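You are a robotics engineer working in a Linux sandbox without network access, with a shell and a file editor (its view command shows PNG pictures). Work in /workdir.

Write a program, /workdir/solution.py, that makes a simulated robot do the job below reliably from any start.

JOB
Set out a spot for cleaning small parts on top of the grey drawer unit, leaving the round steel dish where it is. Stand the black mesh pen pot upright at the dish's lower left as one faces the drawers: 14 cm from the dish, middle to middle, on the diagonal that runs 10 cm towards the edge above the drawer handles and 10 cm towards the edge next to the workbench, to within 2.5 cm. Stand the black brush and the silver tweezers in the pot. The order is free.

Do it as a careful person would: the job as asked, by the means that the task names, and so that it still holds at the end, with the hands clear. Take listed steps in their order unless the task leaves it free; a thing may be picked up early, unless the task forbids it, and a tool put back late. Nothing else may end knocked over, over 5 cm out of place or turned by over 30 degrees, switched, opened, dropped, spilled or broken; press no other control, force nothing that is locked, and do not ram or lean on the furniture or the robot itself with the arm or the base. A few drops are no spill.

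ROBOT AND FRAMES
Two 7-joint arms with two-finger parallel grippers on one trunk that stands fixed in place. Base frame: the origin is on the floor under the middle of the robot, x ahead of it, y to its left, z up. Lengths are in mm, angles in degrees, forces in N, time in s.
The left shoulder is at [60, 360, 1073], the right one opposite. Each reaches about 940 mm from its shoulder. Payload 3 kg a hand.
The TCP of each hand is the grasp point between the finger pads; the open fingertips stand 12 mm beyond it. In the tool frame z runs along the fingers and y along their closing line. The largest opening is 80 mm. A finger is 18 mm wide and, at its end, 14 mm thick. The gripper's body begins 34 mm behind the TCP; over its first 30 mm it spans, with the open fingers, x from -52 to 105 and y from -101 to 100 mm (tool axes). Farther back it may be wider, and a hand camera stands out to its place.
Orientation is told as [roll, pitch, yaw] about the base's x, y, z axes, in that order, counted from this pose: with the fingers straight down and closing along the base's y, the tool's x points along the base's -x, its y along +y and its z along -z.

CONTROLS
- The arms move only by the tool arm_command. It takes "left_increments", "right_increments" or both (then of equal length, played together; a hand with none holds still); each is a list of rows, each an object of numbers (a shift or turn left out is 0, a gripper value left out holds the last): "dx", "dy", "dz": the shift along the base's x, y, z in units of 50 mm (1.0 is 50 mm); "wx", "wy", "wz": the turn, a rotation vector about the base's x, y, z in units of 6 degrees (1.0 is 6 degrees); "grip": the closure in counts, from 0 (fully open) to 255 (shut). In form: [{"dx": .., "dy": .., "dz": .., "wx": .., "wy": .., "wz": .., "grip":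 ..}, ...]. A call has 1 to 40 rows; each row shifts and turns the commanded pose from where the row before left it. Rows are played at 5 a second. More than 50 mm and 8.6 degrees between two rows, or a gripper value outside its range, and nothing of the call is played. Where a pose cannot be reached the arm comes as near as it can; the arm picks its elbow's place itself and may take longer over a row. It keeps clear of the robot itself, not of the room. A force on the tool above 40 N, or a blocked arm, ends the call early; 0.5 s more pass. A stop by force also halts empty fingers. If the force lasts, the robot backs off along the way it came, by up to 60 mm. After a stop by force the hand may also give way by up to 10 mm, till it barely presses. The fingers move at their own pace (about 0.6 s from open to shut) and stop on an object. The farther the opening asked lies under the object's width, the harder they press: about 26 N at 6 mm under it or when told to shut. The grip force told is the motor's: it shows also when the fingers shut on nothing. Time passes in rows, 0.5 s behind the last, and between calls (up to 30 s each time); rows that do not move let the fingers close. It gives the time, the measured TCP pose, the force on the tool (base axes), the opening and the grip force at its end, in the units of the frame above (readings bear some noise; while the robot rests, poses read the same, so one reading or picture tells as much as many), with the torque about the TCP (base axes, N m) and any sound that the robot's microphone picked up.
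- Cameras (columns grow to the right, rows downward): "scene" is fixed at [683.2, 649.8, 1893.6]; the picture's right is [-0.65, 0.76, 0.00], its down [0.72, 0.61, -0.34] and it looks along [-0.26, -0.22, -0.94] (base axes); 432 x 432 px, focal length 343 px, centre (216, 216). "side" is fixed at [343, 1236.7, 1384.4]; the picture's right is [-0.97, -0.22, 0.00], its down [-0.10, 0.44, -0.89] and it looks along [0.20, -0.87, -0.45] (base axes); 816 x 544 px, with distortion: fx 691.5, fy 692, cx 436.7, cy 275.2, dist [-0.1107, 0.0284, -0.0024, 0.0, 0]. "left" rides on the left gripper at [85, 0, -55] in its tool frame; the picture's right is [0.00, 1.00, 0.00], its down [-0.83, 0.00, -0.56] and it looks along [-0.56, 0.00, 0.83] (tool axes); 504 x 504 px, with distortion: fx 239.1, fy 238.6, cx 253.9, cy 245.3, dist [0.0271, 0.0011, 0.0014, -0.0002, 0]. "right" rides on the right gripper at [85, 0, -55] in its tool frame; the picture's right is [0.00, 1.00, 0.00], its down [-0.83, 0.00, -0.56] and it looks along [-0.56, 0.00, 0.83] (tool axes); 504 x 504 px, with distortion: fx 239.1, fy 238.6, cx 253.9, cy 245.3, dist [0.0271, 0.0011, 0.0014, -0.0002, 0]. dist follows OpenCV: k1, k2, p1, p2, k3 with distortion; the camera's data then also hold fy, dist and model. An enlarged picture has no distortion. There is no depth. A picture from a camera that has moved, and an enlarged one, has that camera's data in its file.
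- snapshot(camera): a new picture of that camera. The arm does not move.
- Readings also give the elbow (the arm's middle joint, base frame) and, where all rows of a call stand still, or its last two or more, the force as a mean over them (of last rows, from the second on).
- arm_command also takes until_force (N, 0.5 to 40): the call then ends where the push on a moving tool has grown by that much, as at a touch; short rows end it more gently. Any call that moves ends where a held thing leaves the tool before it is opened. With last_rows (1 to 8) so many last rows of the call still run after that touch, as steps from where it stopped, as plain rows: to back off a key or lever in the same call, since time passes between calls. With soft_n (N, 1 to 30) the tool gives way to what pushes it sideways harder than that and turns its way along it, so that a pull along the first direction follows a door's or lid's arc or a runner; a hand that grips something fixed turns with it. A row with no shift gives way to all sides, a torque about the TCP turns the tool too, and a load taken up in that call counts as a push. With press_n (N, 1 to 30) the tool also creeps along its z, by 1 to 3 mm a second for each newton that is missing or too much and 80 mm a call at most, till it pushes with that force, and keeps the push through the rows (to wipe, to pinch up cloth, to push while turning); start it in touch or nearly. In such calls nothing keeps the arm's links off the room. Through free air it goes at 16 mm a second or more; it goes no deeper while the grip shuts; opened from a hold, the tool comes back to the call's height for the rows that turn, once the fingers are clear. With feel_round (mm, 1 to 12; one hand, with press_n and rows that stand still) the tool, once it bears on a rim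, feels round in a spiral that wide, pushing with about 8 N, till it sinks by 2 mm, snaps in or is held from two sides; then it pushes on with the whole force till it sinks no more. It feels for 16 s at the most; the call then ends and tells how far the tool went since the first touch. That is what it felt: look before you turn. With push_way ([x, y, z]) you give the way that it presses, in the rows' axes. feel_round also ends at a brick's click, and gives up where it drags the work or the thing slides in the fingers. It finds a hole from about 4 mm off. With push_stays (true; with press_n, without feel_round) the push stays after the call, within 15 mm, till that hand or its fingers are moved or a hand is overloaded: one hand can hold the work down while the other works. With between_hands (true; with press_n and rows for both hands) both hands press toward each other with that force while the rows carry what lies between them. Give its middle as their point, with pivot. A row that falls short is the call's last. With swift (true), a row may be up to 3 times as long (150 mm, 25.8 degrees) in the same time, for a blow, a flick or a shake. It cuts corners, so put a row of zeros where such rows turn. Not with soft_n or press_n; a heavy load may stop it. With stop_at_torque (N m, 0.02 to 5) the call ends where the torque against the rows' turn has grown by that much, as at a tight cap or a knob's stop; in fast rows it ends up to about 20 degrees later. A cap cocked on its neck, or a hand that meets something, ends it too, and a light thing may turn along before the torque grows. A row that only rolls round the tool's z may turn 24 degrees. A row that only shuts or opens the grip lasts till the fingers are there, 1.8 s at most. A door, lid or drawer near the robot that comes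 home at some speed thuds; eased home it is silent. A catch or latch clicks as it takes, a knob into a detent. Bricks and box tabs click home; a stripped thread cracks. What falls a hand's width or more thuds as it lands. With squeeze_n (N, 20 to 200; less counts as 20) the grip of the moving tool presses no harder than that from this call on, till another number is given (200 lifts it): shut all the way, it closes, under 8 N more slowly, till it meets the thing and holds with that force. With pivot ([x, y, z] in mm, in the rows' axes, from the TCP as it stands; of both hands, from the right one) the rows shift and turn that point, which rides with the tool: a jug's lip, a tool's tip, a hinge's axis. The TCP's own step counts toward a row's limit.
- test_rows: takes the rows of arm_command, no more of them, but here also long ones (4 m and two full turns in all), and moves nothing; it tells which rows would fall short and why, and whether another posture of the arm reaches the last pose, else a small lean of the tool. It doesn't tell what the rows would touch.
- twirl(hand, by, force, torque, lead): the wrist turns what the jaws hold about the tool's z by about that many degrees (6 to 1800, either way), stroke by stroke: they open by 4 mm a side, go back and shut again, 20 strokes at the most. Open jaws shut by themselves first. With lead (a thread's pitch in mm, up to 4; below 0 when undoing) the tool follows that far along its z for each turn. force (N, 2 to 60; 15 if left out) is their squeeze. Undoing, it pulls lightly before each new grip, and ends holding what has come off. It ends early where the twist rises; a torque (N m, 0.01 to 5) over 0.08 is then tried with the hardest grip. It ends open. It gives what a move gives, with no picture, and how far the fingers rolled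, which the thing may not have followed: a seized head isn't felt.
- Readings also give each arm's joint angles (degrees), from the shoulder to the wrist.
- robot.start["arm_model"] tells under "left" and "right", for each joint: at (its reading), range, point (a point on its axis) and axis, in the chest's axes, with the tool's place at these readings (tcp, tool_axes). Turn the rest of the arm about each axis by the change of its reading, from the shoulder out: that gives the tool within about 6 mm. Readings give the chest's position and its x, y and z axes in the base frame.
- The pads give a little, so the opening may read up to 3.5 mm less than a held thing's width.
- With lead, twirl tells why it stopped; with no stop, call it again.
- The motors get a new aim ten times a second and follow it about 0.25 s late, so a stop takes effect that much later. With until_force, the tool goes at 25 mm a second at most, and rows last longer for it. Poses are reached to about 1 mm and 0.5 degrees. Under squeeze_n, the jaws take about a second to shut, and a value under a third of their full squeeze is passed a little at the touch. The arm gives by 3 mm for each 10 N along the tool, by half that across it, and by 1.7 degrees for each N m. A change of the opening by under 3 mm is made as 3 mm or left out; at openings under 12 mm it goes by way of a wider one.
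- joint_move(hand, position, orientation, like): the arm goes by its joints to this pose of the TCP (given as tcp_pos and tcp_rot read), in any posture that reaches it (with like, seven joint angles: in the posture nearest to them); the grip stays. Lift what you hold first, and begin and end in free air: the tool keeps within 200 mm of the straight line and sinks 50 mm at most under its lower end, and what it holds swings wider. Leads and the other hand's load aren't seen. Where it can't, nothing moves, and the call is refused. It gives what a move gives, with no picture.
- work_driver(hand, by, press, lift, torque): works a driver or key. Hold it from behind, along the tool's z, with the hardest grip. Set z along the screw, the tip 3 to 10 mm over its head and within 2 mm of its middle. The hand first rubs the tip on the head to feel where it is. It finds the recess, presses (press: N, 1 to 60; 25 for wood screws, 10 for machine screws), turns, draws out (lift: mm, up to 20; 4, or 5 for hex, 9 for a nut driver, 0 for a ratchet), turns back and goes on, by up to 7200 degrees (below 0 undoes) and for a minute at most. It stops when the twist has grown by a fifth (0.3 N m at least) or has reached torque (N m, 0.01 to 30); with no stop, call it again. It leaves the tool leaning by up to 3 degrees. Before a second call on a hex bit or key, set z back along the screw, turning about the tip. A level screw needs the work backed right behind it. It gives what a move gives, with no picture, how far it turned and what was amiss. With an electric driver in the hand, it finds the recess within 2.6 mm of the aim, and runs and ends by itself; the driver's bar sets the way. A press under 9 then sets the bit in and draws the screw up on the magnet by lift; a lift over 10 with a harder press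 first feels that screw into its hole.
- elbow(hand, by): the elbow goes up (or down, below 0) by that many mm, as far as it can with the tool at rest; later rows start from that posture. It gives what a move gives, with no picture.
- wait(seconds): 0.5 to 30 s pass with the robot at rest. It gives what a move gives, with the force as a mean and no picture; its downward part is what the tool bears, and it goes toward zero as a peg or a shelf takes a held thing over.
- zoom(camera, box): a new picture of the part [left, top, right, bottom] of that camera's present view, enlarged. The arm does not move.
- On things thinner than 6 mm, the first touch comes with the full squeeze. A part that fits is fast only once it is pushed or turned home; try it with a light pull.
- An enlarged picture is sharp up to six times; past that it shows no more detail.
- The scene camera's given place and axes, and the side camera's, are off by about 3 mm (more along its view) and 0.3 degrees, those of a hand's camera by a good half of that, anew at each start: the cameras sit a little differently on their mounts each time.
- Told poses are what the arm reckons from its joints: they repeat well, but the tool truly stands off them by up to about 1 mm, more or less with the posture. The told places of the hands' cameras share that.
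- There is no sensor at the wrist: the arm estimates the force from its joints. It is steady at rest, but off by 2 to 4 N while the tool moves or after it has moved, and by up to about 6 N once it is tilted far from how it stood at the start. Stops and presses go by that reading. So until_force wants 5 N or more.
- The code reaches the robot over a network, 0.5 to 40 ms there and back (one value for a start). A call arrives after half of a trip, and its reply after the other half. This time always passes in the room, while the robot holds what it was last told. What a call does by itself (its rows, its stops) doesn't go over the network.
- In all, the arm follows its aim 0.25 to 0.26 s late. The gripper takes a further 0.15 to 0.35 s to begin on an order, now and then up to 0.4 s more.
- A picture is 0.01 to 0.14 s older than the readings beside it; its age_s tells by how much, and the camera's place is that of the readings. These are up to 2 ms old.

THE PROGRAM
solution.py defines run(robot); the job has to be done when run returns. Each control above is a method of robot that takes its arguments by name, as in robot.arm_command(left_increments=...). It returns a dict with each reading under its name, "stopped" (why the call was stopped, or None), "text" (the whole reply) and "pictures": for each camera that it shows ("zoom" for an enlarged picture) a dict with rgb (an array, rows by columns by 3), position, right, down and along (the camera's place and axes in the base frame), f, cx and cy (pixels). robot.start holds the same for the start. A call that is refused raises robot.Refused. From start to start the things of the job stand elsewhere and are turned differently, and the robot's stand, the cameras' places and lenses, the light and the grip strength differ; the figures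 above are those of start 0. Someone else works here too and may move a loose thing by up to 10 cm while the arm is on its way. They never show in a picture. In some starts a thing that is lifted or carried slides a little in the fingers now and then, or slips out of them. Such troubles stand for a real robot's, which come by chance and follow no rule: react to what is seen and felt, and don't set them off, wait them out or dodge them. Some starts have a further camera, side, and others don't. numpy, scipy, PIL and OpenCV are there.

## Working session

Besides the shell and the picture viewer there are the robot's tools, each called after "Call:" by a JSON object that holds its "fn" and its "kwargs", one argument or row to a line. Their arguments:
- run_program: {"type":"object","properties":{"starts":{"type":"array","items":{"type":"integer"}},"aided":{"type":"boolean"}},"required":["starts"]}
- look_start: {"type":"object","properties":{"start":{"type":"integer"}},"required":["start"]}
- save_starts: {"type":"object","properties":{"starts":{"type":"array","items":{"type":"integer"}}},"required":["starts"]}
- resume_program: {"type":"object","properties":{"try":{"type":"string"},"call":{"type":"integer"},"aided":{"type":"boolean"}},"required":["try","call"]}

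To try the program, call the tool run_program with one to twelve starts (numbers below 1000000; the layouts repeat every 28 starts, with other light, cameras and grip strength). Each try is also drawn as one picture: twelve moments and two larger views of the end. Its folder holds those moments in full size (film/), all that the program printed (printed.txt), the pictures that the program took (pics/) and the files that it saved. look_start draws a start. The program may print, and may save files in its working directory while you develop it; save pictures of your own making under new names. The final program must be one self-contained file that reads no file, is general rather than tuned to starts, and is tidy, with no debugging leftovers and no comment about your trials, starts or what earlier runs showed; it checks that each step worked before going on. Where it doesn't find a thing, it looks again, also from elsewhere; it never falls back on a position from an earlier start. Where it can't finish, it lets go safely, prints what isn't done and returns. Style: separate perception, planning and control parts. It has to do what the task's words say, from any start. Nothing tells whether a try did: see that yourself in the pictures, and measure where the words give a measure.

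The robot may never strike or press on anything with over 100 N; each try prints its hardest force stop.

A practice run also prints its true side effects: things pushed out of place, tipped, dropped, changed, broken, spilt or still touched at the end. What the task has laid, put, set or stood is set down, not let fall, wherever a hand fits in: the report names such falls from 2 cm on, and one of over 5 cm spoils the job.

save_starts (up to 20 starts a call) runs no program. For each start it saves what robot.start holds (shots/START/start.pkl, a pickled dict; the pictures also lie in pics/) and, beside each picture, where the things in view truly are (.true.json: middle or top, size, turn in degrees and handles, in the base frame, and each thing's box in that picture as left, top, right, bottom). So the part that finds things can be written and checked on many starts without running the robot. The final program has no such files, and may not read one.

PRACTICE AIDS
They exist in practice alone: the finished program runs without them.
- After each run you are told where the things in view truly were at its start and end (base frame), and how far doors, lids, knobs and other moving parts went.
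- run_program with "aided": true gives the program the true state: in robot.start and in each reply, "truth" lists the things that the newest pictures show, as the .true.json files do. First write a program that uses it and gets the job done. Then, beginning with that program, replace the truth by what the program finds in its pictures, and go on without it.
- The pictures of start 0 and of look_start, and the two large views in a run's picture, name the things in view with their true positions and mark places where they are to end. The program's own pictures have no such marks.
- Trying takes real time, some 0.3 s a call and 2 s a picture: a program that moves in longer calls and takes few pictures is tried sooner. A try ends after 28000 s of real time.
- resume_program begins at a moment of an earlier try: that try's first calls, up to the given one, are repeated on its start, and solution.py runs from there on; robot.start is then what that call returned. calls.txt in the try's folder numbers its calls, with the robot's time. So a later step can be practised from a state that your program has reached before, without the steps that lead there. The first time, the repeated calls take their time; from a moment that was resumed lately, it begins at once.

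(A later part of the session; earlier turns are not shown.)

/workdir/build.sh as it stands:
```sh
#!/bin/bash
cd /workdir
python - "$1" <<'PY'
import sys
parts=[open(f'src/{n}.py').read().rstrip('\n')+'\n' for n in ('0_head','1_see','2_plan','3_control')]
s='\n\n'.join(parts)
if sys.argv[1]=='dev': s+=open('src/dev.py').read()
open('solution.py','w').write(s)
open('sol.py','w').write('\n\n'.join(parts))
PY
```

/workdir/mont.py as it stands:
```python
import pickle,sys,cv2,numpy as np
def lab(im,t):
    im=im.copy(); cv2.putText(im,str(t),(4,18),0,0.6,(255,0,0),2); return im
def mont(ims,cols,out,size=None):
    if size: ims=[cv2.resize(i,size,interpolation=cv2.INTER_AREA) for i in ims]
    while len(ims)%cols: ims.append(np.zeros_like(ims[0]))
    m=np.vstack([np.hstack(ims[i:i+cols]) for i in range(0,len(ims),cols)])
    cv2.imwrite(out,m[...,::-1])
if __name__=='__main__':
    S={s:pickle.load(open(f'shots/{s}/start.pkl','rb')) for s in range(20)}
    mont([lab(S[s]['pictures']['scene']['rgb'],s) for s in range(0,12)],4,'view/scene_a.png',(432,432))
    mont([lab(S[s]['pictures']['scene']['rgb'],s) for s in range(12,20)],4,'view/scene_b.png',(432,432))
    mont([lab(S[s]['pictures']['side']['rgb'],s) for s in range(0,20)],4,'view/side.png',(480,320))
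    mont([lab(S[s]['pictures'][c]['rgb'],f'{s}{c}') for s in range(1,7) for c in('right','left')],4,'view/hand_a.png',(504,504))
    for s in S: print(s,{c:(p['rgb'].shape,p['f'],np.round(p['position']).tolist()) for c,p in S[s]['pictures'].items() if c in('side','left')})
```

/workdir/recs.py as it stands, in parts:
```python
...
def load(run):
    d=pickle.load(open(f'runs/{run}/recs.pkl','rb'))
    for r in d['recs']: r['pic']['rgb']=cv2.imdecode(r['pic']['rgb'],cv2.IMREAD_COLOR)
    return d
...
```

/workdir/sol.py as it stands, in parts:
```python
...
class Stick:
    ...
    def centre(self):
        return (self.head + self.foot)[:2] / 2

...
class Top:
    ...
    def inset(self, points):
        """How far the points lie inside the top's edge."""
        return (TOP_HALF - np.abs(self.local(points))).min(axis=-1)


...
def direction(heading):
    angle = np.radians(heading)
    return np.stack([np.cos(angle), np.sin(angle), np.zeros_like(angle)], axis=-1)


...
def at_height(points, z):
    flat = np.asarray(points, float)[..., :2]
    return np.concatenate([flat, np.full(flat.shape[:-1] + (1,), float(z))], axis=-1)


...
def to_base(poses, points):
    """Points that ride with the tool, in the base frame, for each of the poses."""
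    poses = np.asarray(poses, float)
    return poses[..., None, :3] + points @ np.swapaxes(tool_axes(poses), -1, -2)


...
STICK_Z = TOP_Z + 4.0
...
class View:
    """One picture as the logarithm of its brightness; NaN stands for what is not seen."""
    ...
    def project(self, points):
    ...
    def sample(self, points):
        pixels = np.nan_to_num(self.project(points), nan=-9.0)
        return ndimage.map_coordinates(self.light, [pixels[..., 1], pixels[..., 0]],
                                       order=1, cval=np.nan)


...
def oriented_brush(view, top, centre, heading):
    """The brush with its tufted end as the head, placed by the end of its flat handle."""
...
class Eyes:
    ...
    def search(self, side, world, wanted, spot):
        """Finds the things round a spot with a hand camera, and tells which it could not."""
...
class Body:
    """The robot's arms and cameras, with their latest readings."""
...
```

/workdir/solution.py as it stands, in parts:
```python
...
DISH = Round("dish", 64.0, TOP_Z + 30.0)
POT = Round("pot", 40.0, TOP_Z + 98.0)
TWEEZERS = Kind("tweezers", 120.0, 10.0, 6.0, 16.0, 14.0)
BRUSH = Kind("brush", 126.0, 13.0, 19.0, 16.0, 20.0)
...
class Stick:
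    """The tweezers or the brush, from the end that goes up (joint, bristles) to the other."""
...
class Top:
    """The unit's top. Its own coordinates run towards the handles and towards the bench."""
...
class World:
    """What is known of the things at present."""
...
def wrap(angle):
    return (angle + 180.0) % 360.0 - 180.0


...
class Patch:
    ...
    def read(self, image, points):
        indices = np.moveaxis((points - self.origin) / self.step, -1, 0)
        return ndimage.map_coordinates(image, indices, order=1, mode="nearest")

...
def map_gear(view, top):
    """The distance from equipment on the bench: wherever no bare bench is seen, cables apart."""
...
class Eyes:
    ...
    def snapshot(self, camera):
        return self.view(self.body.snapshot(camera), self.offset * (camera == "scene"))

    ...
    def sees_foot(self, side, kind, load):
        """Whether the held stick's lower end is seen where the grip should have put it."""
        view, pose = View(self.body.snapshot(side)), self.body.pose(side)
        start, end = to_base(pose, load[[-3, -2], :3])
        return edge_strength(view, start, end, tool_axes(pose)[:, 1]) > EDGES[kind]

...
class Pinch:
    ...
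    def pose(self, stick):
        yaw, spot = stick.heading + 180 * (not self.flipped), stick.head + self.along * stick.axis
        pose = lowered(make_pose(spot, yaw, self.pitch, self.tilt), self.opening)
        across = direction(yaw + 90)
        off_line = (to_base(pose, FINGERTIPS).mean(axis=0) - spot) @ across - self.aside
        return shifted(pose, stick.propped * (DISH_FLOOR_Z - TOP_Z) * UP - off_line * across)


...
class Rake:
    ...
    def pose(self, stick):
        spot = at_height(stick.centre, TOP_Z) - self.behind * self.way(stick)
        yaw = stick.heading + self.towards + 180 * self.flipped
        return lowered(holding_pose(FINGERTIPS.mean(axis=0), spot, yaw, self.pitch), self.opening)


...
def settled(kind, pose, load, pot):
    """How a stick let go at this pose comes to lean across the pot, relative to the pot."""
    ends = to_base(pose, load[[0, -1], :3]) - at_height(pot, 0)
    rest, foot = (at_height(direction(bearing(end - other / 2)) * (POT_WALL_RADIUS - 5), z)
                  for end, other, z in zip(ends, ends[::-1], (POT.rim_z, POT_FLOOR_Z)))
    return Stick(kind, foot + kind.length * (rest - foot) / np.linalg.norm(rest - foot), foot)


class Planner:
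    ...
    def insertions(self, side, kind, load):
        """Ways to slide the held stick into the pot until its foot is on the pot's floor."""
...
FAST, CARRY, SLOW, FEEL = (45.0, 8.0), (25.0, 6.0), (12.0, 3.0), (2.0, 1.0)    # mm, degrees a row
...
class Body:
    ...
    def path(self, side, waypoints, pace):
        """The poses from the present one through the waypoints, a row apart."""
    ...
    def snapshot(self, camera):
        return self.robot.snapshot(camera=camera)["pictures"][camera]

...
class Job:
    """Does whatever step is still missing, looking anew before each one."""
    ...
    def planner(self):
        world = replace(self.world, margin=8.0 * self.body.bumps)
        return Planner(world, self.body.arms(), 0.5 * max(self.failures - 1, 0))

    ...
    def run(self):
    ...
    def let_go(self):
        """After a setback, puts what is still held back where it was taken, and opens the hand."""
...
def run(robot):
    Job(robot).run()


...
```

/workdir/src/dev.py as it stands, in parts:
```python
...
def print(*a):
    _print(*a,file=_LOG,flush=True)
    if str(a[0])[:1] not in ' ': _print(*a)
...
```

```bash
cd /workdir && sed -n 168,192p runs/032_start224/log.txt | cut -c1-220; python - <<'E'
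import pickle,numpy as np
d=pickle.load(open('runs/032_start224/recs.pkl','rb'))
s=d['states'][15]
print({k:v for k,v in s.items() if k!='reading'}); print(s['reading'])
print(d['start'].keys())
E
```

```text
 plans S14 1 [('l', 1.44)] -> ([0], Pinch(along=16.0, pitch=25.0, flipped=False, opening=36.0, tilt=0.0, aside=0.0)) cpu 42.9
 STEP stand_in_pot ['brush', '']
 t=129.8 l n=18  pose=[667.6, 642.3, 892.5, -26.8, -0.1, 25.3] q=[-36, 46, 23, 78, -34, 81, -32] F=[0.1, -1.8, -1.0] open=35.7  
  pic#52 left
   brush near [626.0, 664.0] r30: c=[627.3, 662.7] h=152.3 s=0.84
 t=131.2 l n=3  pose=[667.7, 640.6, 837.8, -27.8, -0.1, 24.9] q=[-37, 51, 23, 79, -37, 76, -30] F=[0.2, -0.5, -2.6] open=35.7  
  pic#53 left
   brush near [627.0, 663.0] r30: c=[629.8, 661.1] h=151.9 s=0.83
 t=134.0 l n=11 UF pose=[671.2, 639.2, 816.7, -28.3, -0.1, 24.9] q=[-36, 53, 23, 78, -37, 75, -30] F=[0.5, -0.9, -2.2] open=35.7  
  pic#54 left
   brush near [630.0, 661.0] r30: c=[624.3, 663.8] h=152.2 s=0.81
 t=135.3 l n=1  pose=[671.2, 639.2, 816.7, -28.3, -0.1, 24.9] q=[-36, 53, 23, 78, -37, 75, -30] F=[0.5, -0.8, -2.2] open=11.5  
 plans S15 78 [('l', 3.85), ('l', 3.87), ('l', 3.88), ('l', 3.9)] -> ([0], None) cpu 44.5
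 t=137.5 l n=3  pose=[671.1, 640.2, 841.5, -28.2, -0.2, 24.9] q=[-36, 51, 23, 78, -36, 76, -31] F=[-1.1, -1.2, -2.7] open=11.5  
 t=145.0 l n=35  pose=[440.3, 390.8, 1062.1, 165.1, 0.2, -55.1] q=[-70, 30, 81, 112, -23, 121, -170] F=[0.7, -0.2, -4.2] open=11.8  
  pic#55 left
   edges nan
 t=146.0 l n=2  pose=[439.6, 390.0, 1022.1, 165.2, -0.2, -55.3] q=[-66, 33, 77, 115, -26, 117, -168] F=[-0.5, -0.8, -3.2] open=11.8  
  pic#56 left
   pot near [426.0, 377.0] r10: [426.7, 378.5] s=0.93
 t=146.7 l n=1  pose=[439.6, 391.5, 1022.2, 165.1, 0.2, -54.7] q=[-68, 32, 78, 115, -26, 116, -169] F=[0.0, -0.3, -3.7] open=11.8  
 t=151.3 l n=20 UF pose=[442.7, 390.0, 930.3, 164.8, 0.1, -55.4] q=[-59, 41, 67, 117, -32, 109, -164] F=[1.0, -2.9, -2.5] open=11.8 STOP stopped in row 20 (left hand): TOUCH 
 t=152.7 l n=1  pose=[442.7, 390.0, 930.3, 164.8, 0.1, -55.4] q=[-59, 41, 67, 117, -32, 109, -164] F=[0.7, -2.7, -2.7] open=19.7  
 t=153.8 l n=3  pose=[483.2, 379.6, 979.2, 164.9, 0.2, -55.3] q=[-54, 41, 67, 106, -30, 116, -166] F=[-0.9, 0.6, -2.2] open=19.7  
 STEP survey []
{'top': (array([542.70198416, 437.99849039]), np.float64(180.00149485039813)), 'places': {'dish': array([524.70198416, 275.99849039]), 'pot': array([425.69937518, 377.49588135]), 'brush': (array([679.97982748, 634.33491385, 803.        ]), array([568.56882077, 693.187166  , 803.        ]))}, 'potted': {'tweezers': (array([-4.43142603e-01, -3.74510362e+01,  9.04140691e+02]), array([2.22948026e-01, 3.29992469e+01, 8.07000000e+02]))}, 'offset': array([0.71428571, 5.        , 0.        ]), 'load': array([[-2.04516776e+01, -5.46733226e-02,  5.61075924e+00,
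         6.50000000e+00],
       [-1.09277727e+01, -8.33670693e-02,  1.00316655e+01,
         6.50000000e+00],
       [-1.40386784e+00, -1.12060816e-01,  1.44525718e+01,
         6.50000000e+00],
       [ 8.12003705e+00, -1.40754563e-01,  1.88734781e+01,
         6.50000000e+00],
       [ 1.76439419e+01, -1.69448309e-01,  2.32943843e+01,
         6.50000000e+00],
       [ 2.71678468e+01, -1.98142056e-01,  2.77152906e+01,
         6.50000000e+00],
       [ 3.66917517e+01, -2.26835803e-01,  3.21361969e+01,
         6.50000000e+00],
       [ 4.62156566e+01, -2.55529550e-01,  3.65571032e+01,
         6.50000000e+00],
       [ 5.57395615e+01, -2.84223296e-01,  4.09780094e+01,
         6.50000000e+00],
       [ 6.52634664e+01, -3.12917043e-01,  4.53989157e+01,
         6.50000000e+00],
       [ 7.47873713e+01, -3.41610790e-01,  4.98198220e+01,
         6.50000000e+00],
       [ 8.43112762e+01, -3.70304536e-01,  5.42407283e+01,
         6.50000000e+00],
       [ 9.38351811e+01, -3.98998283e-01,  5.86616345e+01,
         6.50000000e+00]])}
{'stopped': None, 'time': 135.3, 'left_tcp_pos': [671.2, 639.2, 816.7], 'left_tcp_rot': [-0.1, 24.9, -28.3], 'left_ft_force': [0.5, -0.8, -2.2], 'left_mean force': [0.53, -0.85, -2.2], 'left_torque': [0.14, 0.18, -0.12], 'left_opening': 11.5, 'left_grip_force': 44.6, 'left_joint angles': [-36.1, 53.1, 22.6, 77.5, -37.4, 74.8, -30.0], 'left_elbow': [319.8, 510.1, 1202.0], 'right_tcp_pos': [449.5, -380.2, 1180.1], 'right_tcp_rot': [0.0, 0.0, -0.1], 'right_ft_force': [-1.3, 1.0, -0.3], 'right_mean force': [-1.29, 1.07, -0.32], 'right_torque': [-0.06, -0.17, 0.01], 'right_opening': 80.0, 'right_grip_force': 0.1, 'right_joint angles': [16.8, -32.2, -15.7, 132.7, -8.4, 78.7, 5.1], 'right_elbow': [-30.0, -409.9, 1382.8], "left joints allow a turn about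 the tool's z of": [190.0, -180.0], 'chest position': [-0.0, 0.1, 1073.1], 'chest axes': [[1.0, 0.0, 0.0], [0.0, 1.0, 0.0], [0.0, 0.0, 1.0]]}
dict_keys(['stopped', 'text', 'time', 'left_tcp_pos', 'left_tcp_rot', 'left_ft_force', 'left_torque', 'left_opening', 'left_grip_force', 'left_joint angles', 'left_elbow', 'right_tcp_pos', 'right_tcp_rot', 'right_ft_force', 'right_torque', 'right_opening', 'right_grip_force', 'right_joint angles', 'right_elbow', 'chest position', 'chest axes', 'arm_model'])
```

```bash
cd /workdir && python - <<'E'
import pickle,numpy as np
d=pickle.load(open('runs/032_start224/recs.pkl','rb'))
s=d['states'][15]
t=f'''
def _resume(robot):
    robot.start=dict(robot.start); robot.start['pictures']=dict(robot.start.get('pictures') or {{}})
    if 'arm_model' not in robot.start: robot.start['arm_model']={d['start']['arm_model']!r}
    for c in ('scene','left','right'): robot.start['pictures'][c]=robot.snapshot(camera=c)['pictures'][c]
    job=Job(robot); b=job.body
    top=Top(np.array({s['top'][0].tolist()}),{float(s['top'][1])})
    job.eyes.offset=np.array({s['offset'].tolist()}); job.eyes.aligned=True
    job.world=w=World(top,map_gear(job.eyes.snapshot('scene'),top))
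    w.places={{DISH:np.array({s['places']['dish'].tolist()}),POT:np.array({s['places']['pot'].tolist()}),BRUSH:Stick(BRUSH,*np.array({np.array(s['places']['brush']).tolist()}))}}
    w.potted={{TWEEZERS:Stick(TWEEZERS,*np.array({np.array(s['potted']['tweezers']).tolist()}))}}
    load=np.array({s['load'].tolist()})
    now=b.reading; b.reading={s['reading']!r}
    plan=job.planner.insertions('left',BRUSH,load)
    plan=min(plan,key=lambda p:np.abs(wrap(p.route[-1]-b.__class__.pose(type('B',(),dict(reading=now)),'left'))).sum()+p.cost)
    print('route',np.round(plan.route).tolist())
    b.trail=list(b.path('left',plan.route,CARRY)); b.reading=now
    job.holding='left'; job.placings=1
    job.handled=settled(BRUSH,plan.work[-1],load,w.pot)
    print('sees foot',job.eyes.sees_foot('left',BRUSH,load))
    job.swings[BRUSH]+=1
    job.let_go()
    job.run()
_run=_resume
'''
open('src/res224.py','w').write(t)
E
./build.sh dev && cat src/res224.py >> solution.py && python -c "import ast;ast.parse(open('solution.py').read())"
```

```text
(no output)
```

Call:
{"fn": "resume_program", "kwargs": {
  "try": "032_start224",
  "call": 112
}}

```text
start 224: the program ran to its end; ended at 261 s after 89 calls; force stops 0; side effects: none; picture: runs/035_start224/film.png
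truly, at the start (base frame, mm): pen pot middle [346.0, 257.0, 849.0], turned 73.0 degrees; top of the drawer unit top [540.0, 440.0, 800.0], turned 180.0 degrees; antistatic brush middle [625.0, 664.0, 809.0], turned -28.0 degrees; tweezers middle [375.0, 520.0, 803.0], turned 117.0 degrees; steel parts dish middle [525.0, 277.0, 815.0], turned 180.0 degrees; top drawer middle [475.0, 440.0, 693.0], slid to 0.0 (shut 0.0, open 475.0)
truly, at the end (base frame, mm): pen pot middle [425.0, 376.0, 849.0], turned 76.0 degrees; top of the drawer unit top [540.0, 440.0, 800.0], turned 180.0 degrees; antistatic brush middle [415.0, 375.0, 863.0], turned -89.0 degrees; tweezers middle [424.0, 375.0, 855.0], turned 87.0 degrees
truly, parts that move: top drawer slides from 0 (shut) to 475 (open) mm: 0 at the start, 0 to 0 on the way, 0 at the end; second drawer slides from 0 (shut) to 475 (open) mm: 0 at the start, 0 to 0 on the way, 0 at the end; third drawer slides from 0 (shut) to 475 (open) mm: 0 at the start, 0 to 0 on the way, 0 at the end
route [[671.0, 639.0, 860.0, -28.0, -0.0, 25.0], [594.0, 556.0, 927.0, -84.0, -0.0, -2.0], [516.0, 473.0, 994.0, -139.0, -0.0, -28.0], [439.0, 390.0, 1061.0, -195.0, 0.0, -55.0], [439.0, 390.0, 1061.0, -195.0, 0.0, -55.0]]
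sees foot False
Setback: the brush met something in the pot
Setback: the place of the brush has changed
```

```bash
cd /workdir && grep -v "pic#" runs/035_start224/log.txt | cut -c1-200 | head -70
```

```text
route [[671.0, 639.0, 860.0, -28.0, -0.0, 25.0], [594.0, 556.0, 927.0, -84.0, -0.0, -2.0], [516.0, 473.0, 994.0, -139.0, -0.0, -28.0], [439.0, 390.0, 1061.0, -195.0, 0.0, -55.0], [439.0, 390.0, 1061.0
   edges 0.02
sees foot False
 t=154.0 l n=36  pose=[670.2, 638.0, 825.4, -28.2, -0.1, 25.2] q=[-36, 52, 22, 78, -37, 76, -30] F=[-0.7, -0.5, -0.4] open=9.9  
 t=155.3 l n=5 UF pose=[671.0, 638.5, 824.4, -28.0, 0.1, 25.0] q=[-36, 52, 22, 78, -37, 75, -30] F=[-0.5, -1.0, -1.3] open=9.9 STOP stopped in row 4 (left hand): TOUCH 
 t=156.8 l n=4 UF pose=[671.0, 638.7, 824.4, -28.2, 0.0, 24.4] q=[-36, 52, 22, 78, -36, 74, -30] F=[0.2, -0.5, -1.5] open=9.9 STOP stopped in row 4 (left hand): TOUCH 
 t=158.4 l n=4 UF pose=[672.0, 638.2, 824.3, -28.2, -0.2, 24.7] q=[-36, 52, 22, 78, -36, 75, -30] F=[1.3, -0.5, 1.0] open=9.9 STOP stopped in row 4 (left hand): TOUCH 
 t=159.4 l n=1  pose=[670.7, 638.2, 823.1, -28.1, -0.2, 24.8] q=[-36, 52, 22, 78, -36, 75, -30] F=[0.6, -0.6, -1.6] open=23.9  
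 t=160.3 l n=2  pose=[670.7, 638.3, 873.1, -28.3, -0.3, 25.0] q=[-36, 48, 23, 78, -35, 79, -32] F=[0.2, -0.6, -3.4] open=23.9  
 STEP survey []
 plans S0 24 [('l', 0.65), ('l', 0.71), ('l', 0.96), ('l', 1.06)] -> ([0], None) cpu 1.7
 t=165.0 l n=20  pose=[330.3, 380.3, 1380.3, -0.0, 0.0, 0.0] q=[-44, -45, 18, 108, 14, 115, -25] F=[-0.6, -1.2, -2.7] open=23.9  
 plans S1 24 [('r', 0.73), ('r', 0.74), ('r', 0.99), ('r', 1.0)] -> ([0], None) cpu 1.8
 t=166.8 r n=6  pose=[330.2, -380.5, 1180.2, -0.1, 0.0, -0.1] q=[13, -55, -11, 147, -9, 88, 7] F=[0.0, 0.4, 0.0] open=80.0  
   dish near [525.0, 276.0] r30: [524.7, 276.0] s=0.77
   pot near [426.0, 377.0] r30: [425.7, 377.5] s=0.80
   brush near [624.0, 664.0] r30: c=[617.1, 665.9] h=152.4 s=0.79
 plans S2 2 [('l', 0.99), ('l', 1.88)] -> ([0], Pinch(along=16.0, pitch=25.0, flipped=False, opening=36.0, tilt=0.0, aside=0.0)) cpu 4.2
 STEP stand_in_pot ['brush', '']
 t=173.3 l n=18  pose=[659.1, 643.9, 892.5, -27.6, 0.1, 25.0] q=[-38, 44, 24, 81, -35, 79, -32] F=[-1.1, -0.6, -0.7] open=35.9  
   brush near [617.0, 666.0] r30: c=[619.9, 665.6] h=152.3 s=0.82
 t=174.6 l n=3  pose=[661.1, 644.5, 837.8, -27.6, 0.0, 25.0] q=[-37, 50, 22, 80, -36, 75, -30] F=[0.4, -2.5, -2.1] open=35.9  
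   brush near [620.0, 666.0] r30: c=[622.1, 663.7] h=152.1 s=0.81
 t=177.5 l n=11 UF pose=[663.6, 641.2, 816.9, -28.1, 0.0, 24.9] q=[-36, 52, 22, 80, -37, 74, -30] F=[-1.0, -1.0, -1.1] open=35.9  
   brush near [622.0, 664.0] r30: c=[624.1, 662.7] h=151.7 s=0.80
 t=178.8 l n=1  pose=[663.7, 641.0, 816.8, -28.2, 0.0, 24.9] q=[-36, 52, 22, 80, -37, 74, -30] F=[-0.9, -1.0, -0.8] open=11.5  
 plans S3 75 [('l', 3.63), ('l', 3.66), ('l', 3.66), ('l', 3.66)] -> ([0], None) cpu 5.7
 t=181.0 l n=3  pose=[662.9, 641.3, 841.5, -28.2, 0.0, 24.9] q=[-37, 49, 22, 81, -36, 75, -31] F=[-0.1, -1.3, -2.6] open=10.1  
 t=188.1 l n=33  pose=[441.8, 361.2, 1059.7, -89.9, -0.1, -47.2] q=[-73, -29, 48, 143, 57, 95, -140] F=[1.2, 1.5, -2.1] open=9.9  
   edges 0.941
 t=189.0 l n=2  pose=[441.5, 360.8, 1021.0, -90.0, -0.1, -47.1] q=[-75, -25, 52, 145, 58, 89, -143] F=[-0.1, -1.0, -0.9] open=9.9  
   pot near [426.0, 377.0] r10: [425.4, 378.5] s=0.95
 t=189.8 l n=1  pose=[441.7, 363.1, 1021.9, -90.0, -0.1, -47.0] q=[-76, -25, 52, 145, 58, 89, -143] F=[0.0, -0.9, -0.7] open=9.9  
 t=190.8 l n=21 UF pose=[441.6, 362.9, 1019.9, -90.1, -0.2, -47.1] q=[-75, -25, 52, 145, 58, 89, -143] F=[0.2, -0.8, 0.5] open=9.9 STOP stopped in row 2 (left hand): TOUCH 
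 t=191.7 l n=20 UF pose=[442.4, 363.8, 1019.7, -90.1, -0.2, -47.1] q=[-75, -24, 52, 145, 57, 89, -143] F=[0.5, 1.1, -0.9] open=9.9 STOP stopped in row 2 (left hand): TOUCH 
 t=192.8 l n=20 UF pose=[441.6, 364.0, 1018.9, -90.0, 0.2, -47.1] q=[-74, -24, 51, 145, 58, 88, -143] F=[0.5, 0.0, -1.4] open=10.1 STOP stopped in row 3 (left hand): TOUCH 
Setback: the brush met something in the pot
 t=202.0 l n=41  pose=[663.8, 640.0, 827.6, -28.4, 0.2, 25.4] q=[-36, 51, 22, 80, -37, 75, -30] F=[0.7, -0.6, -0.7] open=9.9  
 t=203.5 l n=6 UF pose=[664.3, 640.4, 825.2, -28.3, 0.0, 25.2] q=[-36, 51, 22, 80, -36, 74, -30] F=[1.0, -1.5, -3.2] open=9.9 STOP stopped in row 5 (left hand): TOUCH 
 t=205.0 l n=5 UF pose=[664.5, 640.8, 825.2, -28.2, 0.0, 24.9] q=[-36, 51, 22, 80, -36, 74, -30] F=[0.9, -1.7, -4.1] open=9.9 STOP stopped in row 5 (left hand): TOUCH 
 t=206.8 l n=5 UF pose=[664.4, 640.7, 825.2, -27.8, 0.2, 24.7] q=[-36, 51, 21, 80, -36, 74, -30] F=[0.2, -2.1, -3.1] open=9.9 STOP stopped in row 5 (left hand): TOUCH 
 t=207.7 l n=1  pose=[664.3, 640.8, 824.9, -27.8, -0.3, 24.5] q=[-36, 51, 21, 80, -36, 74, -30] F=[0.8, -1.6, -3.4] open=23.9  
 t=208.6 l n=2  pose=[663.6, 641.3, 874.8, -27.8, -0.3, 24.5] q=[-36, 46, 22, 81, -34, 77, -32] F=[2.3, -0.9, -3.0] open=23.9  
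 STEP survey []
 plans S4 24 [('l', 0.4), ('l', 0.46), ('l', 0.71), ('l', 0.81)] -> ([0], None) cpu 5.8
 t=213.3 l n=20  pose=[331.1, 379.9, 1379.8, -0.3, 0.2, 0.1] q=[-44, -45, 18, 108, 14, 115, -25] F=[-0.4, -0.5, -2.6] open=23.9  
   dish near [525.0, 276.0] r30: [524.7, 276.0] s=0.77
   pot near [425.0, 378.0] r30: [426.4, 376.2] s=0.74
   mouth change 441.5
   brush near [624.0, 663.0] r30: c=[616.5, 664.5] h=152.9 s=0.81
 plans S5 2 [('l', 0.99), ('l', 1.88)] -> ([0], Pinch(along=16.0, pitch=25.0, flipped=False, opening=36.0, tilt=0.0, aside=0.0)) cpu 7.8
 STEP stand_in_pot ['brush', '']
 t=219.6 l n=18  pose=[658.5, 642.1, 890.9, -27.0, 0.0, 24.9] q=[-38, 44, 24, 81, -35, 79, -31] F=[0.0, -1.3, -2.6] open=35.9  
   brush near [616.0, 664.0] r30: c=[586.1, 653.7] h=149.3 s=0.86
Setback: the place of the brush has changed
 STEP survey []
 plans S6 24 [('l', 0.73), ('l', 0.78), ('l', 0.79), ('l', 0.88)] -> ([0], None) cpu 8.0
 t=224.3 l n=19  pose=[329.4, 379.1, 1381.1, 0.2, 0.0, 0.0] q=[-45, -45, 18, 108, 14, 115, -26] F=[1.1, -0.9, -2.2] open=35.9  
   dish near [525.0, 276.0] r30: [524.7, 276.0] s=0.77
   pot near [426.0, 376.0] r30: [426.1, 376.2] s=0.76
   mouth change 1.0
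   brush near [586.0, 654.0] r30: c=[530.9, 629.0] h=141.1 s=0.85
   brush near [531.0, 629.0] r30: c=[531.0, 628.9] h=141.1 s=0.86
 plans S7 2 [('l', 0.74), ('l', 0.87)] -> ([0], Pinch(along=16.0, pitch=35.0, flipped=False, opening=36.0, tilt=0.0, aside=0.0)) cpu 10.0
 STEP stand_in_pot ['brush', '']
 t=229.8 l n=15  pose=[567.6, 600.5, 891.9, -38.8, -0.2, 35.2] q=[-41, 30, 27, 107, -42, 76, -31] F=[1.4, -0.5, -3.1] open=35.9  
   brush near [531.0, 629.0] r30: c=[532.0, 628.6] h=140.5 s=0.86
 t=231.1 l n=3  pose=[567.6, 598.5, 839.2, -39.7, 0.1, 34.8] q=[-40, 36, 26, 107, -46, 71, -28] F=[1.8, -0.8, -2.5] open=35.9  
   brush near [532.0, 629.0] r30: c=[531.1, 628.8] h=140.3 s=0.83
 t=234.2 l n=12 UF pose=[567.9, 598.6, 815.8, -39.8, 0.1, 34.8] q=[-40, 38, 25, 107, -47, 70, -27] F=[0.3, -1.2, -1.0] open=35.9  
```

View /workdir/runs/035_start224/film.png

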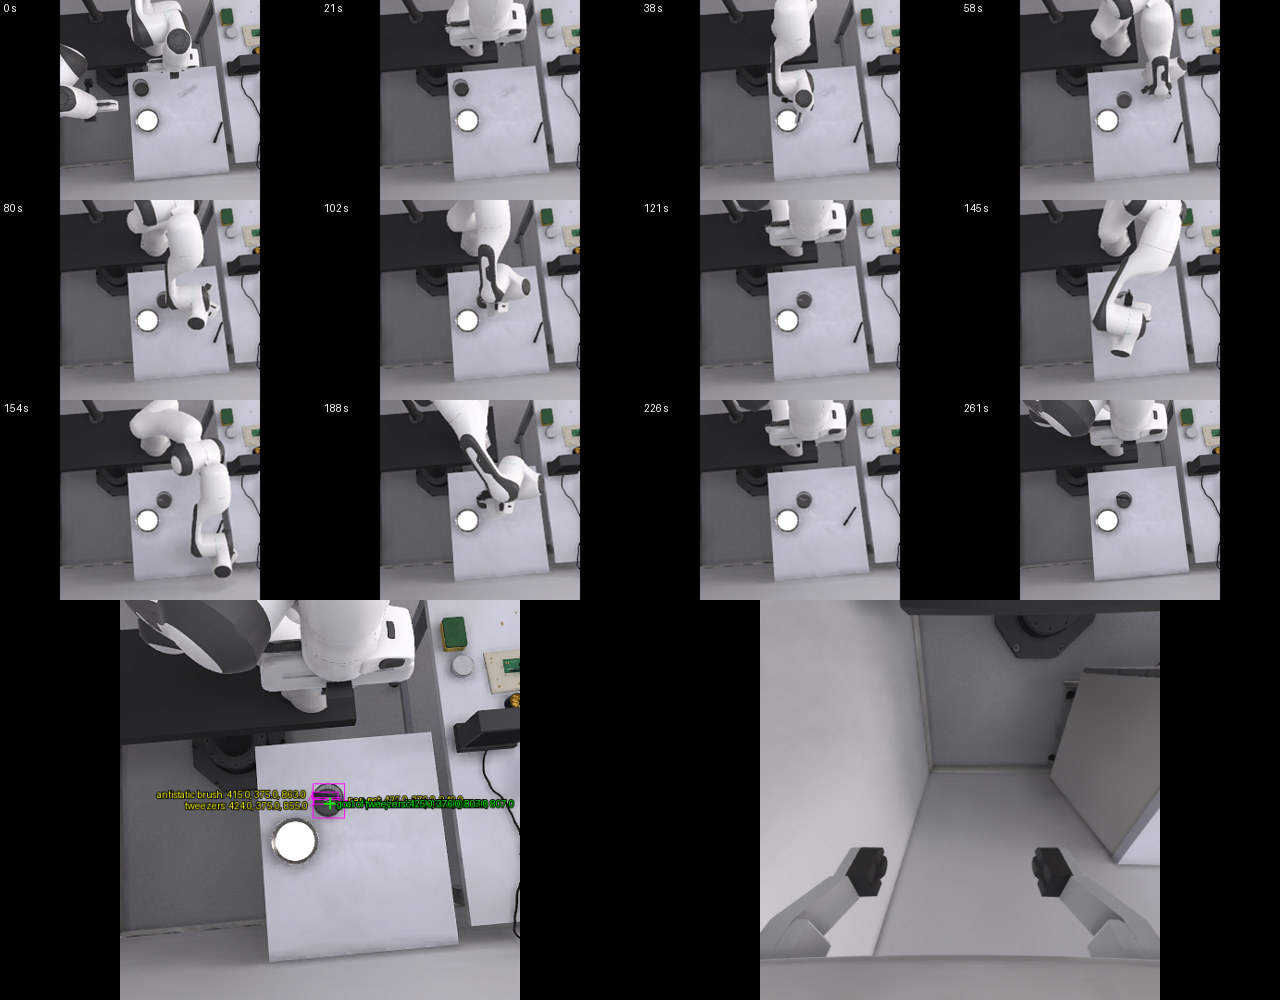

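```bash
cd /workdir && cat sh2.py; grep -n "pic#" runs/035_start224/log.txt | head -24 | tr '\n' ' '; grep -n "edges\|met something" runs/035_start224/log.txt
```

```text
import sys,cv2,numpy as np,recs,functools
from mont import mont,lab
load=functools.cache(recs.load); ims=[]
for a in sys.argv[1:]:
    if '_' in a: run=a; continue
    ims.append((f'{run[9:]}#{a}',load(run)['recs'][int(a)]['pic']['rgb']))
S=480 if len(ims)<=6 else 370
mont([lab(cv2.resize(im,(S,S),interpolation=cv2.INTER_AREA),n) for n,im in ims],min(len(ims),3 if len(ims)<=6 else 4),'view/a.png')
1:  pic#0 scene 3:  pic#1 left 17:  pic#2 scene zoom 19:  pic#3 scene zoom 20:  pic#4 scene zoom 22:  pic#5 scene zoom 27:  pic#6 left 30:  pic#7 left 33:  pic#8 left 39:  pic#9 left 42:  pic#10 left 58:  pic#11 scene zoom 60:  pic#12 scene zoom 63:  pic#13 scene zoom 68:  pic#14 left 74:  pic#15 scene zoom 76:  pic#16 scene zoom 79:  pic#17 scene zoom 81:  pic#18 scene zoom 86:  pic#19 left 89:  pic#20 left 92:  pic#21 left 98:  pic#22 left 101:  pic#23 left 4:   edges 0.02
40:   edges 0.941
48:Setback: the brush met something in the pot
99:   edges 1.211
```

```bash
cd /workdir && python sh2.py 035_start224 8 9 10 21 22 23; tail -22 runs/035_start224/log.txt | grep -v pic# | cut -c1-180
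```

```text
   dish near [525.0, 276.0] r30: [524.7, 276.0] s=0.77
   pot near [426.0, 378.0] r30: [425.5, 376.2] s=0.72
   mouth change 1049.25
   brush near [343.0, 438.0] r135: c=[393.6, 337.2] h=0.4 s=0.11
   brush near [343.0, 613.0] r135: c=[236.0, 624.9] h=-89.2 s=0.21
   brush near [343.0, 263.0] r135: c=[397.2, 335.9] h=3.7 s=0.11
   brush near [543.0, 438.0] r135: c=[404.7, 423.5] h=162.6 s=0.11
   brush near [543.0, 613.0] r135: c=[536.2, 484.8] h=-93.4 s=0.01
   brush near [543.0, 263.0] r135: c=[458.7, 290.9] h=55.9 s=0.11
   brush near [743.0, 438.0] r135: c=[496.8, 339.6] h=178.2 s=0.23
   brush near [743.0, 613.0] r135: c=[618.7, 703.0] h=0.0 s=0.21
   brush near [743.0, 263.0] r135: c=[776.7, 173.0] h=0.0 s=0.21
```

View /workdir/view/a.png

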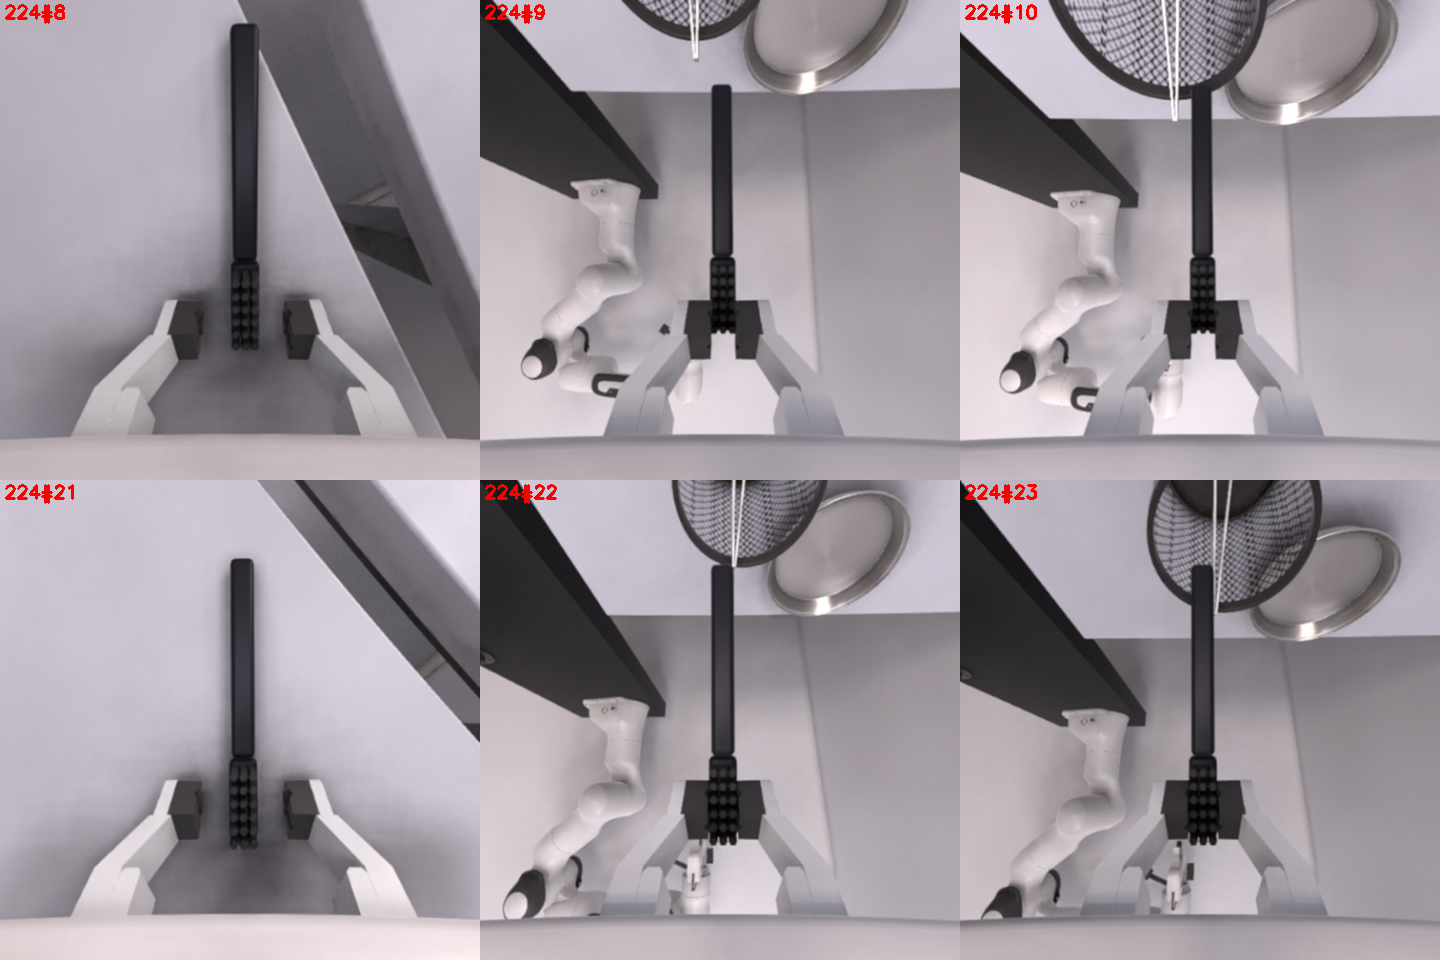

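```bash
cd /workdir && cat > t72.py <<'E'
import glob,re,collections
rows=[]
for f in sorted(glob.glob('runs/0*_start*/log.txt')):
    L=open(f).read().split('\n')
    for i,l in enumerate(L):
        if l.startswith(' STEP stand_in_pot'):
            kind='brush' if 'brush' in l else 'tw'
            m=re.search(r'Pinch\(along=([\d.]+), pitch=([-\d.]+)',L[i-1])
            if not m: continue
            ops=[];sb=None
            for k in L[i+1:]:
                if k.startswith(' STEP'): break
                if k.startswith('Setback') and not sb: sb=k[9:50]
                o=re.search(r'open=([\d.]+)',k)
                if o and not sb: ops.append(float(o.group(1)))
            held=[o for o in ops if o<(13.5)]
            if held: rows.append((f[5:-8],kind,float(m.group(2)),held[0],min(held),sb))
for kind in ('brush','tw'):
    for p in (25,30,35,40):
        r=[x for x in rows if x[1]==kind and x[2]==p]
        print(kind,p,len(r),'narrowed',sum(x[3]-x[4]>0.8 for x in r),'setbacks',collections.Counter(x[5] for x in r if x[5]))
for x in rows:
    if x[1]=='brush' and (x[2]!=35 or x[3]-x[4]>0.8): print(x)
E
python t72.py
```

```text
brush 25 24 narrowed 3 setbacks Counter({'the brush met something in the pot': 2, 'the left hand did not arrive (stopped in ': 1, 'the place of the pot has changed': 1})
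brush 30 9 narrowed 0 setbacks Counter()
brush 35 88 narrowed 10 setbacks Counter({'the left hand did not arrive (stopped in ': 6, 'the right hand did not arrive (stopped in': 5, 'the brush met something in the pot': 1})
brush 40 14 narrowed 3 setbacks Counter({'the right hand did not arrive (stopped in': 2, 'the left hand did not arrive (stopped in ': 1})
tw 25 11 narrowed 3 setbacks Counter({'the tweezers is not in the fingers': 4, 'the left hand did not arrive (stopped in ': 1, 'the right hand did not arrive (stopped in': 1, 'the fingers do not hold the tweezers': 1})
tw 30 12 narrowed 0 setbacks Counter({'the tweezers is not in the fingers': 5})
tw 35 133 narrowed 27 setbacks Counter({'the left hand did not arrive (stopped in ': 12, 'the right hand did not arrive (stopped in': 10, 'the tweezers is not in the fingers': 7, 'the fingers do not hold the tweezers': 1})
tw 40 1 narrowed 1 setbacks Counter({'the right hand did not arrive (stopped in': 1})
('005_start0', 'brush', 25.0, 12.2, 12.2, 'the brush met something in the pot')
('005_start0', 'brush', 25.0, 12.2, 12.2, None)
('006_start2', 'brush', 25.0, 12.2, 12.2, None)
('007_start12', 'brush', 35.0, 12.1, 0.0, 'the right hand did not arrive (stopped in')
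('007_start6', 'brush', 35.0, 12.3, 0.0, 'the right hand did not arrive (stopped in')
('007_start8', 'brush', 40.0, 12.2, 12.1, None)
('007_start9', 'brush', 40.0, 12.0, 11.5, None)
('009_start17', 'brush', 30.0, 12.2, 12.2, None)
('009_start18', 'brush', 40.0, 12.3, 12.3, None)
('009_start19', 'brush', 40.0, 12.2, 0.0, 'the right hand did not arrive (stopped in')
('010_start1', 'brush', 30.0, 11.5, 11.5, None)
('011_start28', 'brush', 25.0, 11.5, 11.5, None)
('011_start29', 'brush', 25.0, 11.7, 11.7, None)
('011_start30', 'brush', 25.0, 11.9, 11.9, None)
('011_start39', 'brush', 35.0, 12.1, 0.0, 'the left hand did not arrive (stopped in ')
('011_start39', 'brush', 35.0, 12.1, 0.0, 'the left hand did not arrive (stopped in ')
('012_start45', 'brush', 30.0, 12.0, 12.0, None)
('012_start46', 'brush', 40.0, 11.8, 11.8, None)
('012_start56', 'brush', 25.0, 12.4, 12.4, None)
('013_start47', 'brush', 30.0, 11.9, 11.7, None)
('013_start57', 'brush', 40.0, 12.2, 12.2, None)
('013_start75', 'brush', 25.0, 12.2, 12.2, None)
('014_start58', 'brush', 25.0, 11.5, 11.5, None)
('014_start59', 'brush', 35.0, 12.2, 0.0, 'the right hand did not arrive (stopped in')
('014_start64', 'brush', 40.0, 12.1, 12.1, None)
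('014_start65', 'brush', 40.0, 12.0, 0.0, 'the right hand did not arrive (stopped in')
('014_start68', 'brush', 30.0, 11.7, 11.7, None)
('019_start73', 'brush', 30.0, 11.8, 11.8, None)
('019_start74', 'brush', 40.0, 11.9, 0.0, 'the left hand did not arrive (stopped in ')
('019_start74', 'brush', 30.0, 11.9, 11.9, None)
('019_start86', 'brush', 25.0, 11.8, 11.8, None)
('019_start92', 'brush', 40.0, 11.9, 11.9, None)
('021_start84', 'brush', 25.0, 11.6, 11.6, None)
('023_start28', 'brush', 25.0, 12.0, 12.0, None)
('023_start47', 'brush', 40.0, 12.1, 12.1, None)
('025_start62', 'brush', 35.0, 12.0, 0.0, 'the right hand did not arrive (stopped in')
('026_start100', 'brush', 35.0, 12.2, 0.0, 'the left hand did not arrive (stopped in ')
('026_start100', 'brush', 40.0, 12.2, 12.2, None)
('026_start102', 'brush', 40.0, 12.1, 12.1, None)
('026_start97', 'brush', 35.0, 12.2, 0.0, 'the right hand did not arrive (stopped in')
('028_start112', 'brush', 25.0, 12.2, 12.2, None)
('029_start100', 'brush', 35.0, 12.2, 0.0, 'the left hand did not arrive (stopped in ')
('029_start101', 'brush', 30.0, 12.2, 12.2, None)
('029_start114', 'brush', 25.0, 12.1, 12.1, None)
('029_start140', 'brush', 25.0, 11.7, 11.7, None)
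('029_start168', 'brush', 25.0, 12.0, 12.0, None)
('030_start140', 'brush', 25.0, 11.7, 11.7, None)
('030_start168', 'brush', 25.0, 11.8, 11.8, None)
('030_start196', 'brush', 25.0, 12.2, 12.2, None)
('030_start224', 'brush', 25.0, 12.0, 0.0, 'the left hand did not arrive (stopped in ')
('030_start224', 'brush', 25.0, 11.5, 10.1, 'the place of the pot has changed')
('030_start224', 'brush', 30.0, 11.8, 11.8, None)
('032_start122', 'brush', 40.0, 11.8, 11.8, None)
('032_start123', 'brush', 35.0, 11.9, 0.0, 'the left hand did not arrive (stopped in ')
('032_start224', 'brush', 25.0, 11.5, 11.5, None)
('034_start224', 'brush', 25.0, 12.0, 12.0, None)
('035_start224', 'brush', 25.0, 11.5, 9.9, 'the brush met something in the pot')
```

```bash
cd /workdir && cat recs.py && cat > t73.py <<'E'
import numpy as np,cv2,recs,sol
from sol import *
d=recs.load('035_start224')
def pose(r,side='left'):
    b=Body.__new__(Body); b.reading=r; return b.pose(side)
loads=[(i,s['load']) for i,s in enumerate(d['states']) if s['load'] is not None]
print([i for i,_ in loads])
for pics,si in (((8,9,10),3),((21,22,23),8)):
    load=d['states'][si]['load']
    for p in pics:
        r=d['recs'][p]; v=View(r['pic'])
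        print(p,np.round(v.project(to_base(pose(r['reading']),load[[0,-3,-2,-1],:3]))).tolist(), np.round(load[-1],1))
E
python t73.py
```

```text
import pickle,cv2,numpy as np,sys
def load(run):
    d=pickle.load(open(f'runs/{run}/recs.pkl','rb'))
    for r in d['recs']: r['pic']['rgb']=cv2.imdecode(r['pic']['rgb'],cv2.IMREAD_COLOR)
    return d
if __name__=='__main__':
    from mont import mont,lab
    d=load(sys.argv[1]); idx=[i for i,r in enumerate(d['recs']) if r['cam']!='scene' or (r['zoom'] and i>6)]
    mont([lab(cv2.resize(d['recs'][i]['pic']['rgb'],(320,320),interpolation=cv2.INTER_AREA),i) for i in idx][:24],6,'view/a.png')
[3, 4, 5, 6, 7, 8, 9]
8 [[256.0, 361.0], [255.0, 112.0], [255.0, 81.0], [254.0, 49.0]] [94.3  0.1 59.   6.5]
9 [[255.0, 362.0], [254.0, 113.0], [254.0, 83.0], [254.0, 50.0]] [94.3  0.1 59.   6.5]
10 [[255.0, 362.0], [254.0, 114.0], [254.0, 83.0], [254.0, 51.0]] [94.3  0.1 59.   6.5]
21 [[253.0, 370.0], [253.0, 133.0], [253.0, 109.0], [253.0, 85.0]] [82.9 -0.6 74.4  6.5]
22 [[253.0, 372.0], [253.0, 135.0], [253.0, 111.0], [253.0, 88.0]] [82.9 -0.6 74.4  6.5]
23 [[253.0, 371.0], [253.0, 134.0], [253.0, 110.0], [253.0, 87.0]] [82.9 -0.6 74.4  6.5]
```

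```bash
cd /workdir && cat > t74.py <<'E'
import numpy as np,cv2,recs,sol,sys
from sol import *
from mont import mont,lab
d=recs.load('035_start224')
top=Top(*d['states'][3]['top'])
ims=[]
for p,c,h in ((6,(619.9,665.6),152.3),(7,(622.1,663.7),152.1),(8,(624.1,662.7),151.7),(19,(532,628.6),140.5),(20,(531.1,628.8),140.3),(21,(531.1,628.8),140.3)):
    v=View(d['recs'][p]['pic']); c=np.array(c)
    along, across = np.arange(-110.0, 110.1, 0.5), np.arange(-25.0, 25.1, 0.5)
    points = at_height(c, STICK_Z) + along[:, None, None] * direction(h) + across[:, None] * direction(h + 90)
    light=v.sample(points)
    handle = light[:, np.abs(across) < 3].mean(axis=1)
    rise = np.nan_to_num(np.roll(handle, -3) - np.roll(handle, 3)); rise[along<45]=0
    print(p,along[rise.argmax()],rise.max(),top.inset(points[rise.argmax(),50]), oriented_brush(v,top,c,h).centre.round(1))
    im=np.clip(np.exp(np.nan_to_num(light))-8,0,255).astype(np.uint8).T
    im=cv2.cvtColor(cv2.resize(im,None,fx=2,fy=2),cv2.COLOR_GRAY2BGR)
    for a in (-63,63): cv2.line(im,(int((a+110)*4),0),(int((a+110)*4),60),(0,0,255))
    ims.append(im)
cv2.imwrite('view/a.png',np.vstack(ims))
E
python t74.py
```

```text
6 67.0 1.2985506 1.254539814371526 [619.9 665.6]
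7 70.0 1.3524494 1.5438609510108563 [622.1 663.7]
8 73.0 1.2577126 0.6904979594938823 [624.1 662.7]
19 63.0 1.2805421 29.324015073579204 [532.  628.6]
20 63.0 1.3723936 28.9545506238872 [531.1 628.8]
21 63.5 1.44419 28.63515667839735 [530.7 629.1]
```

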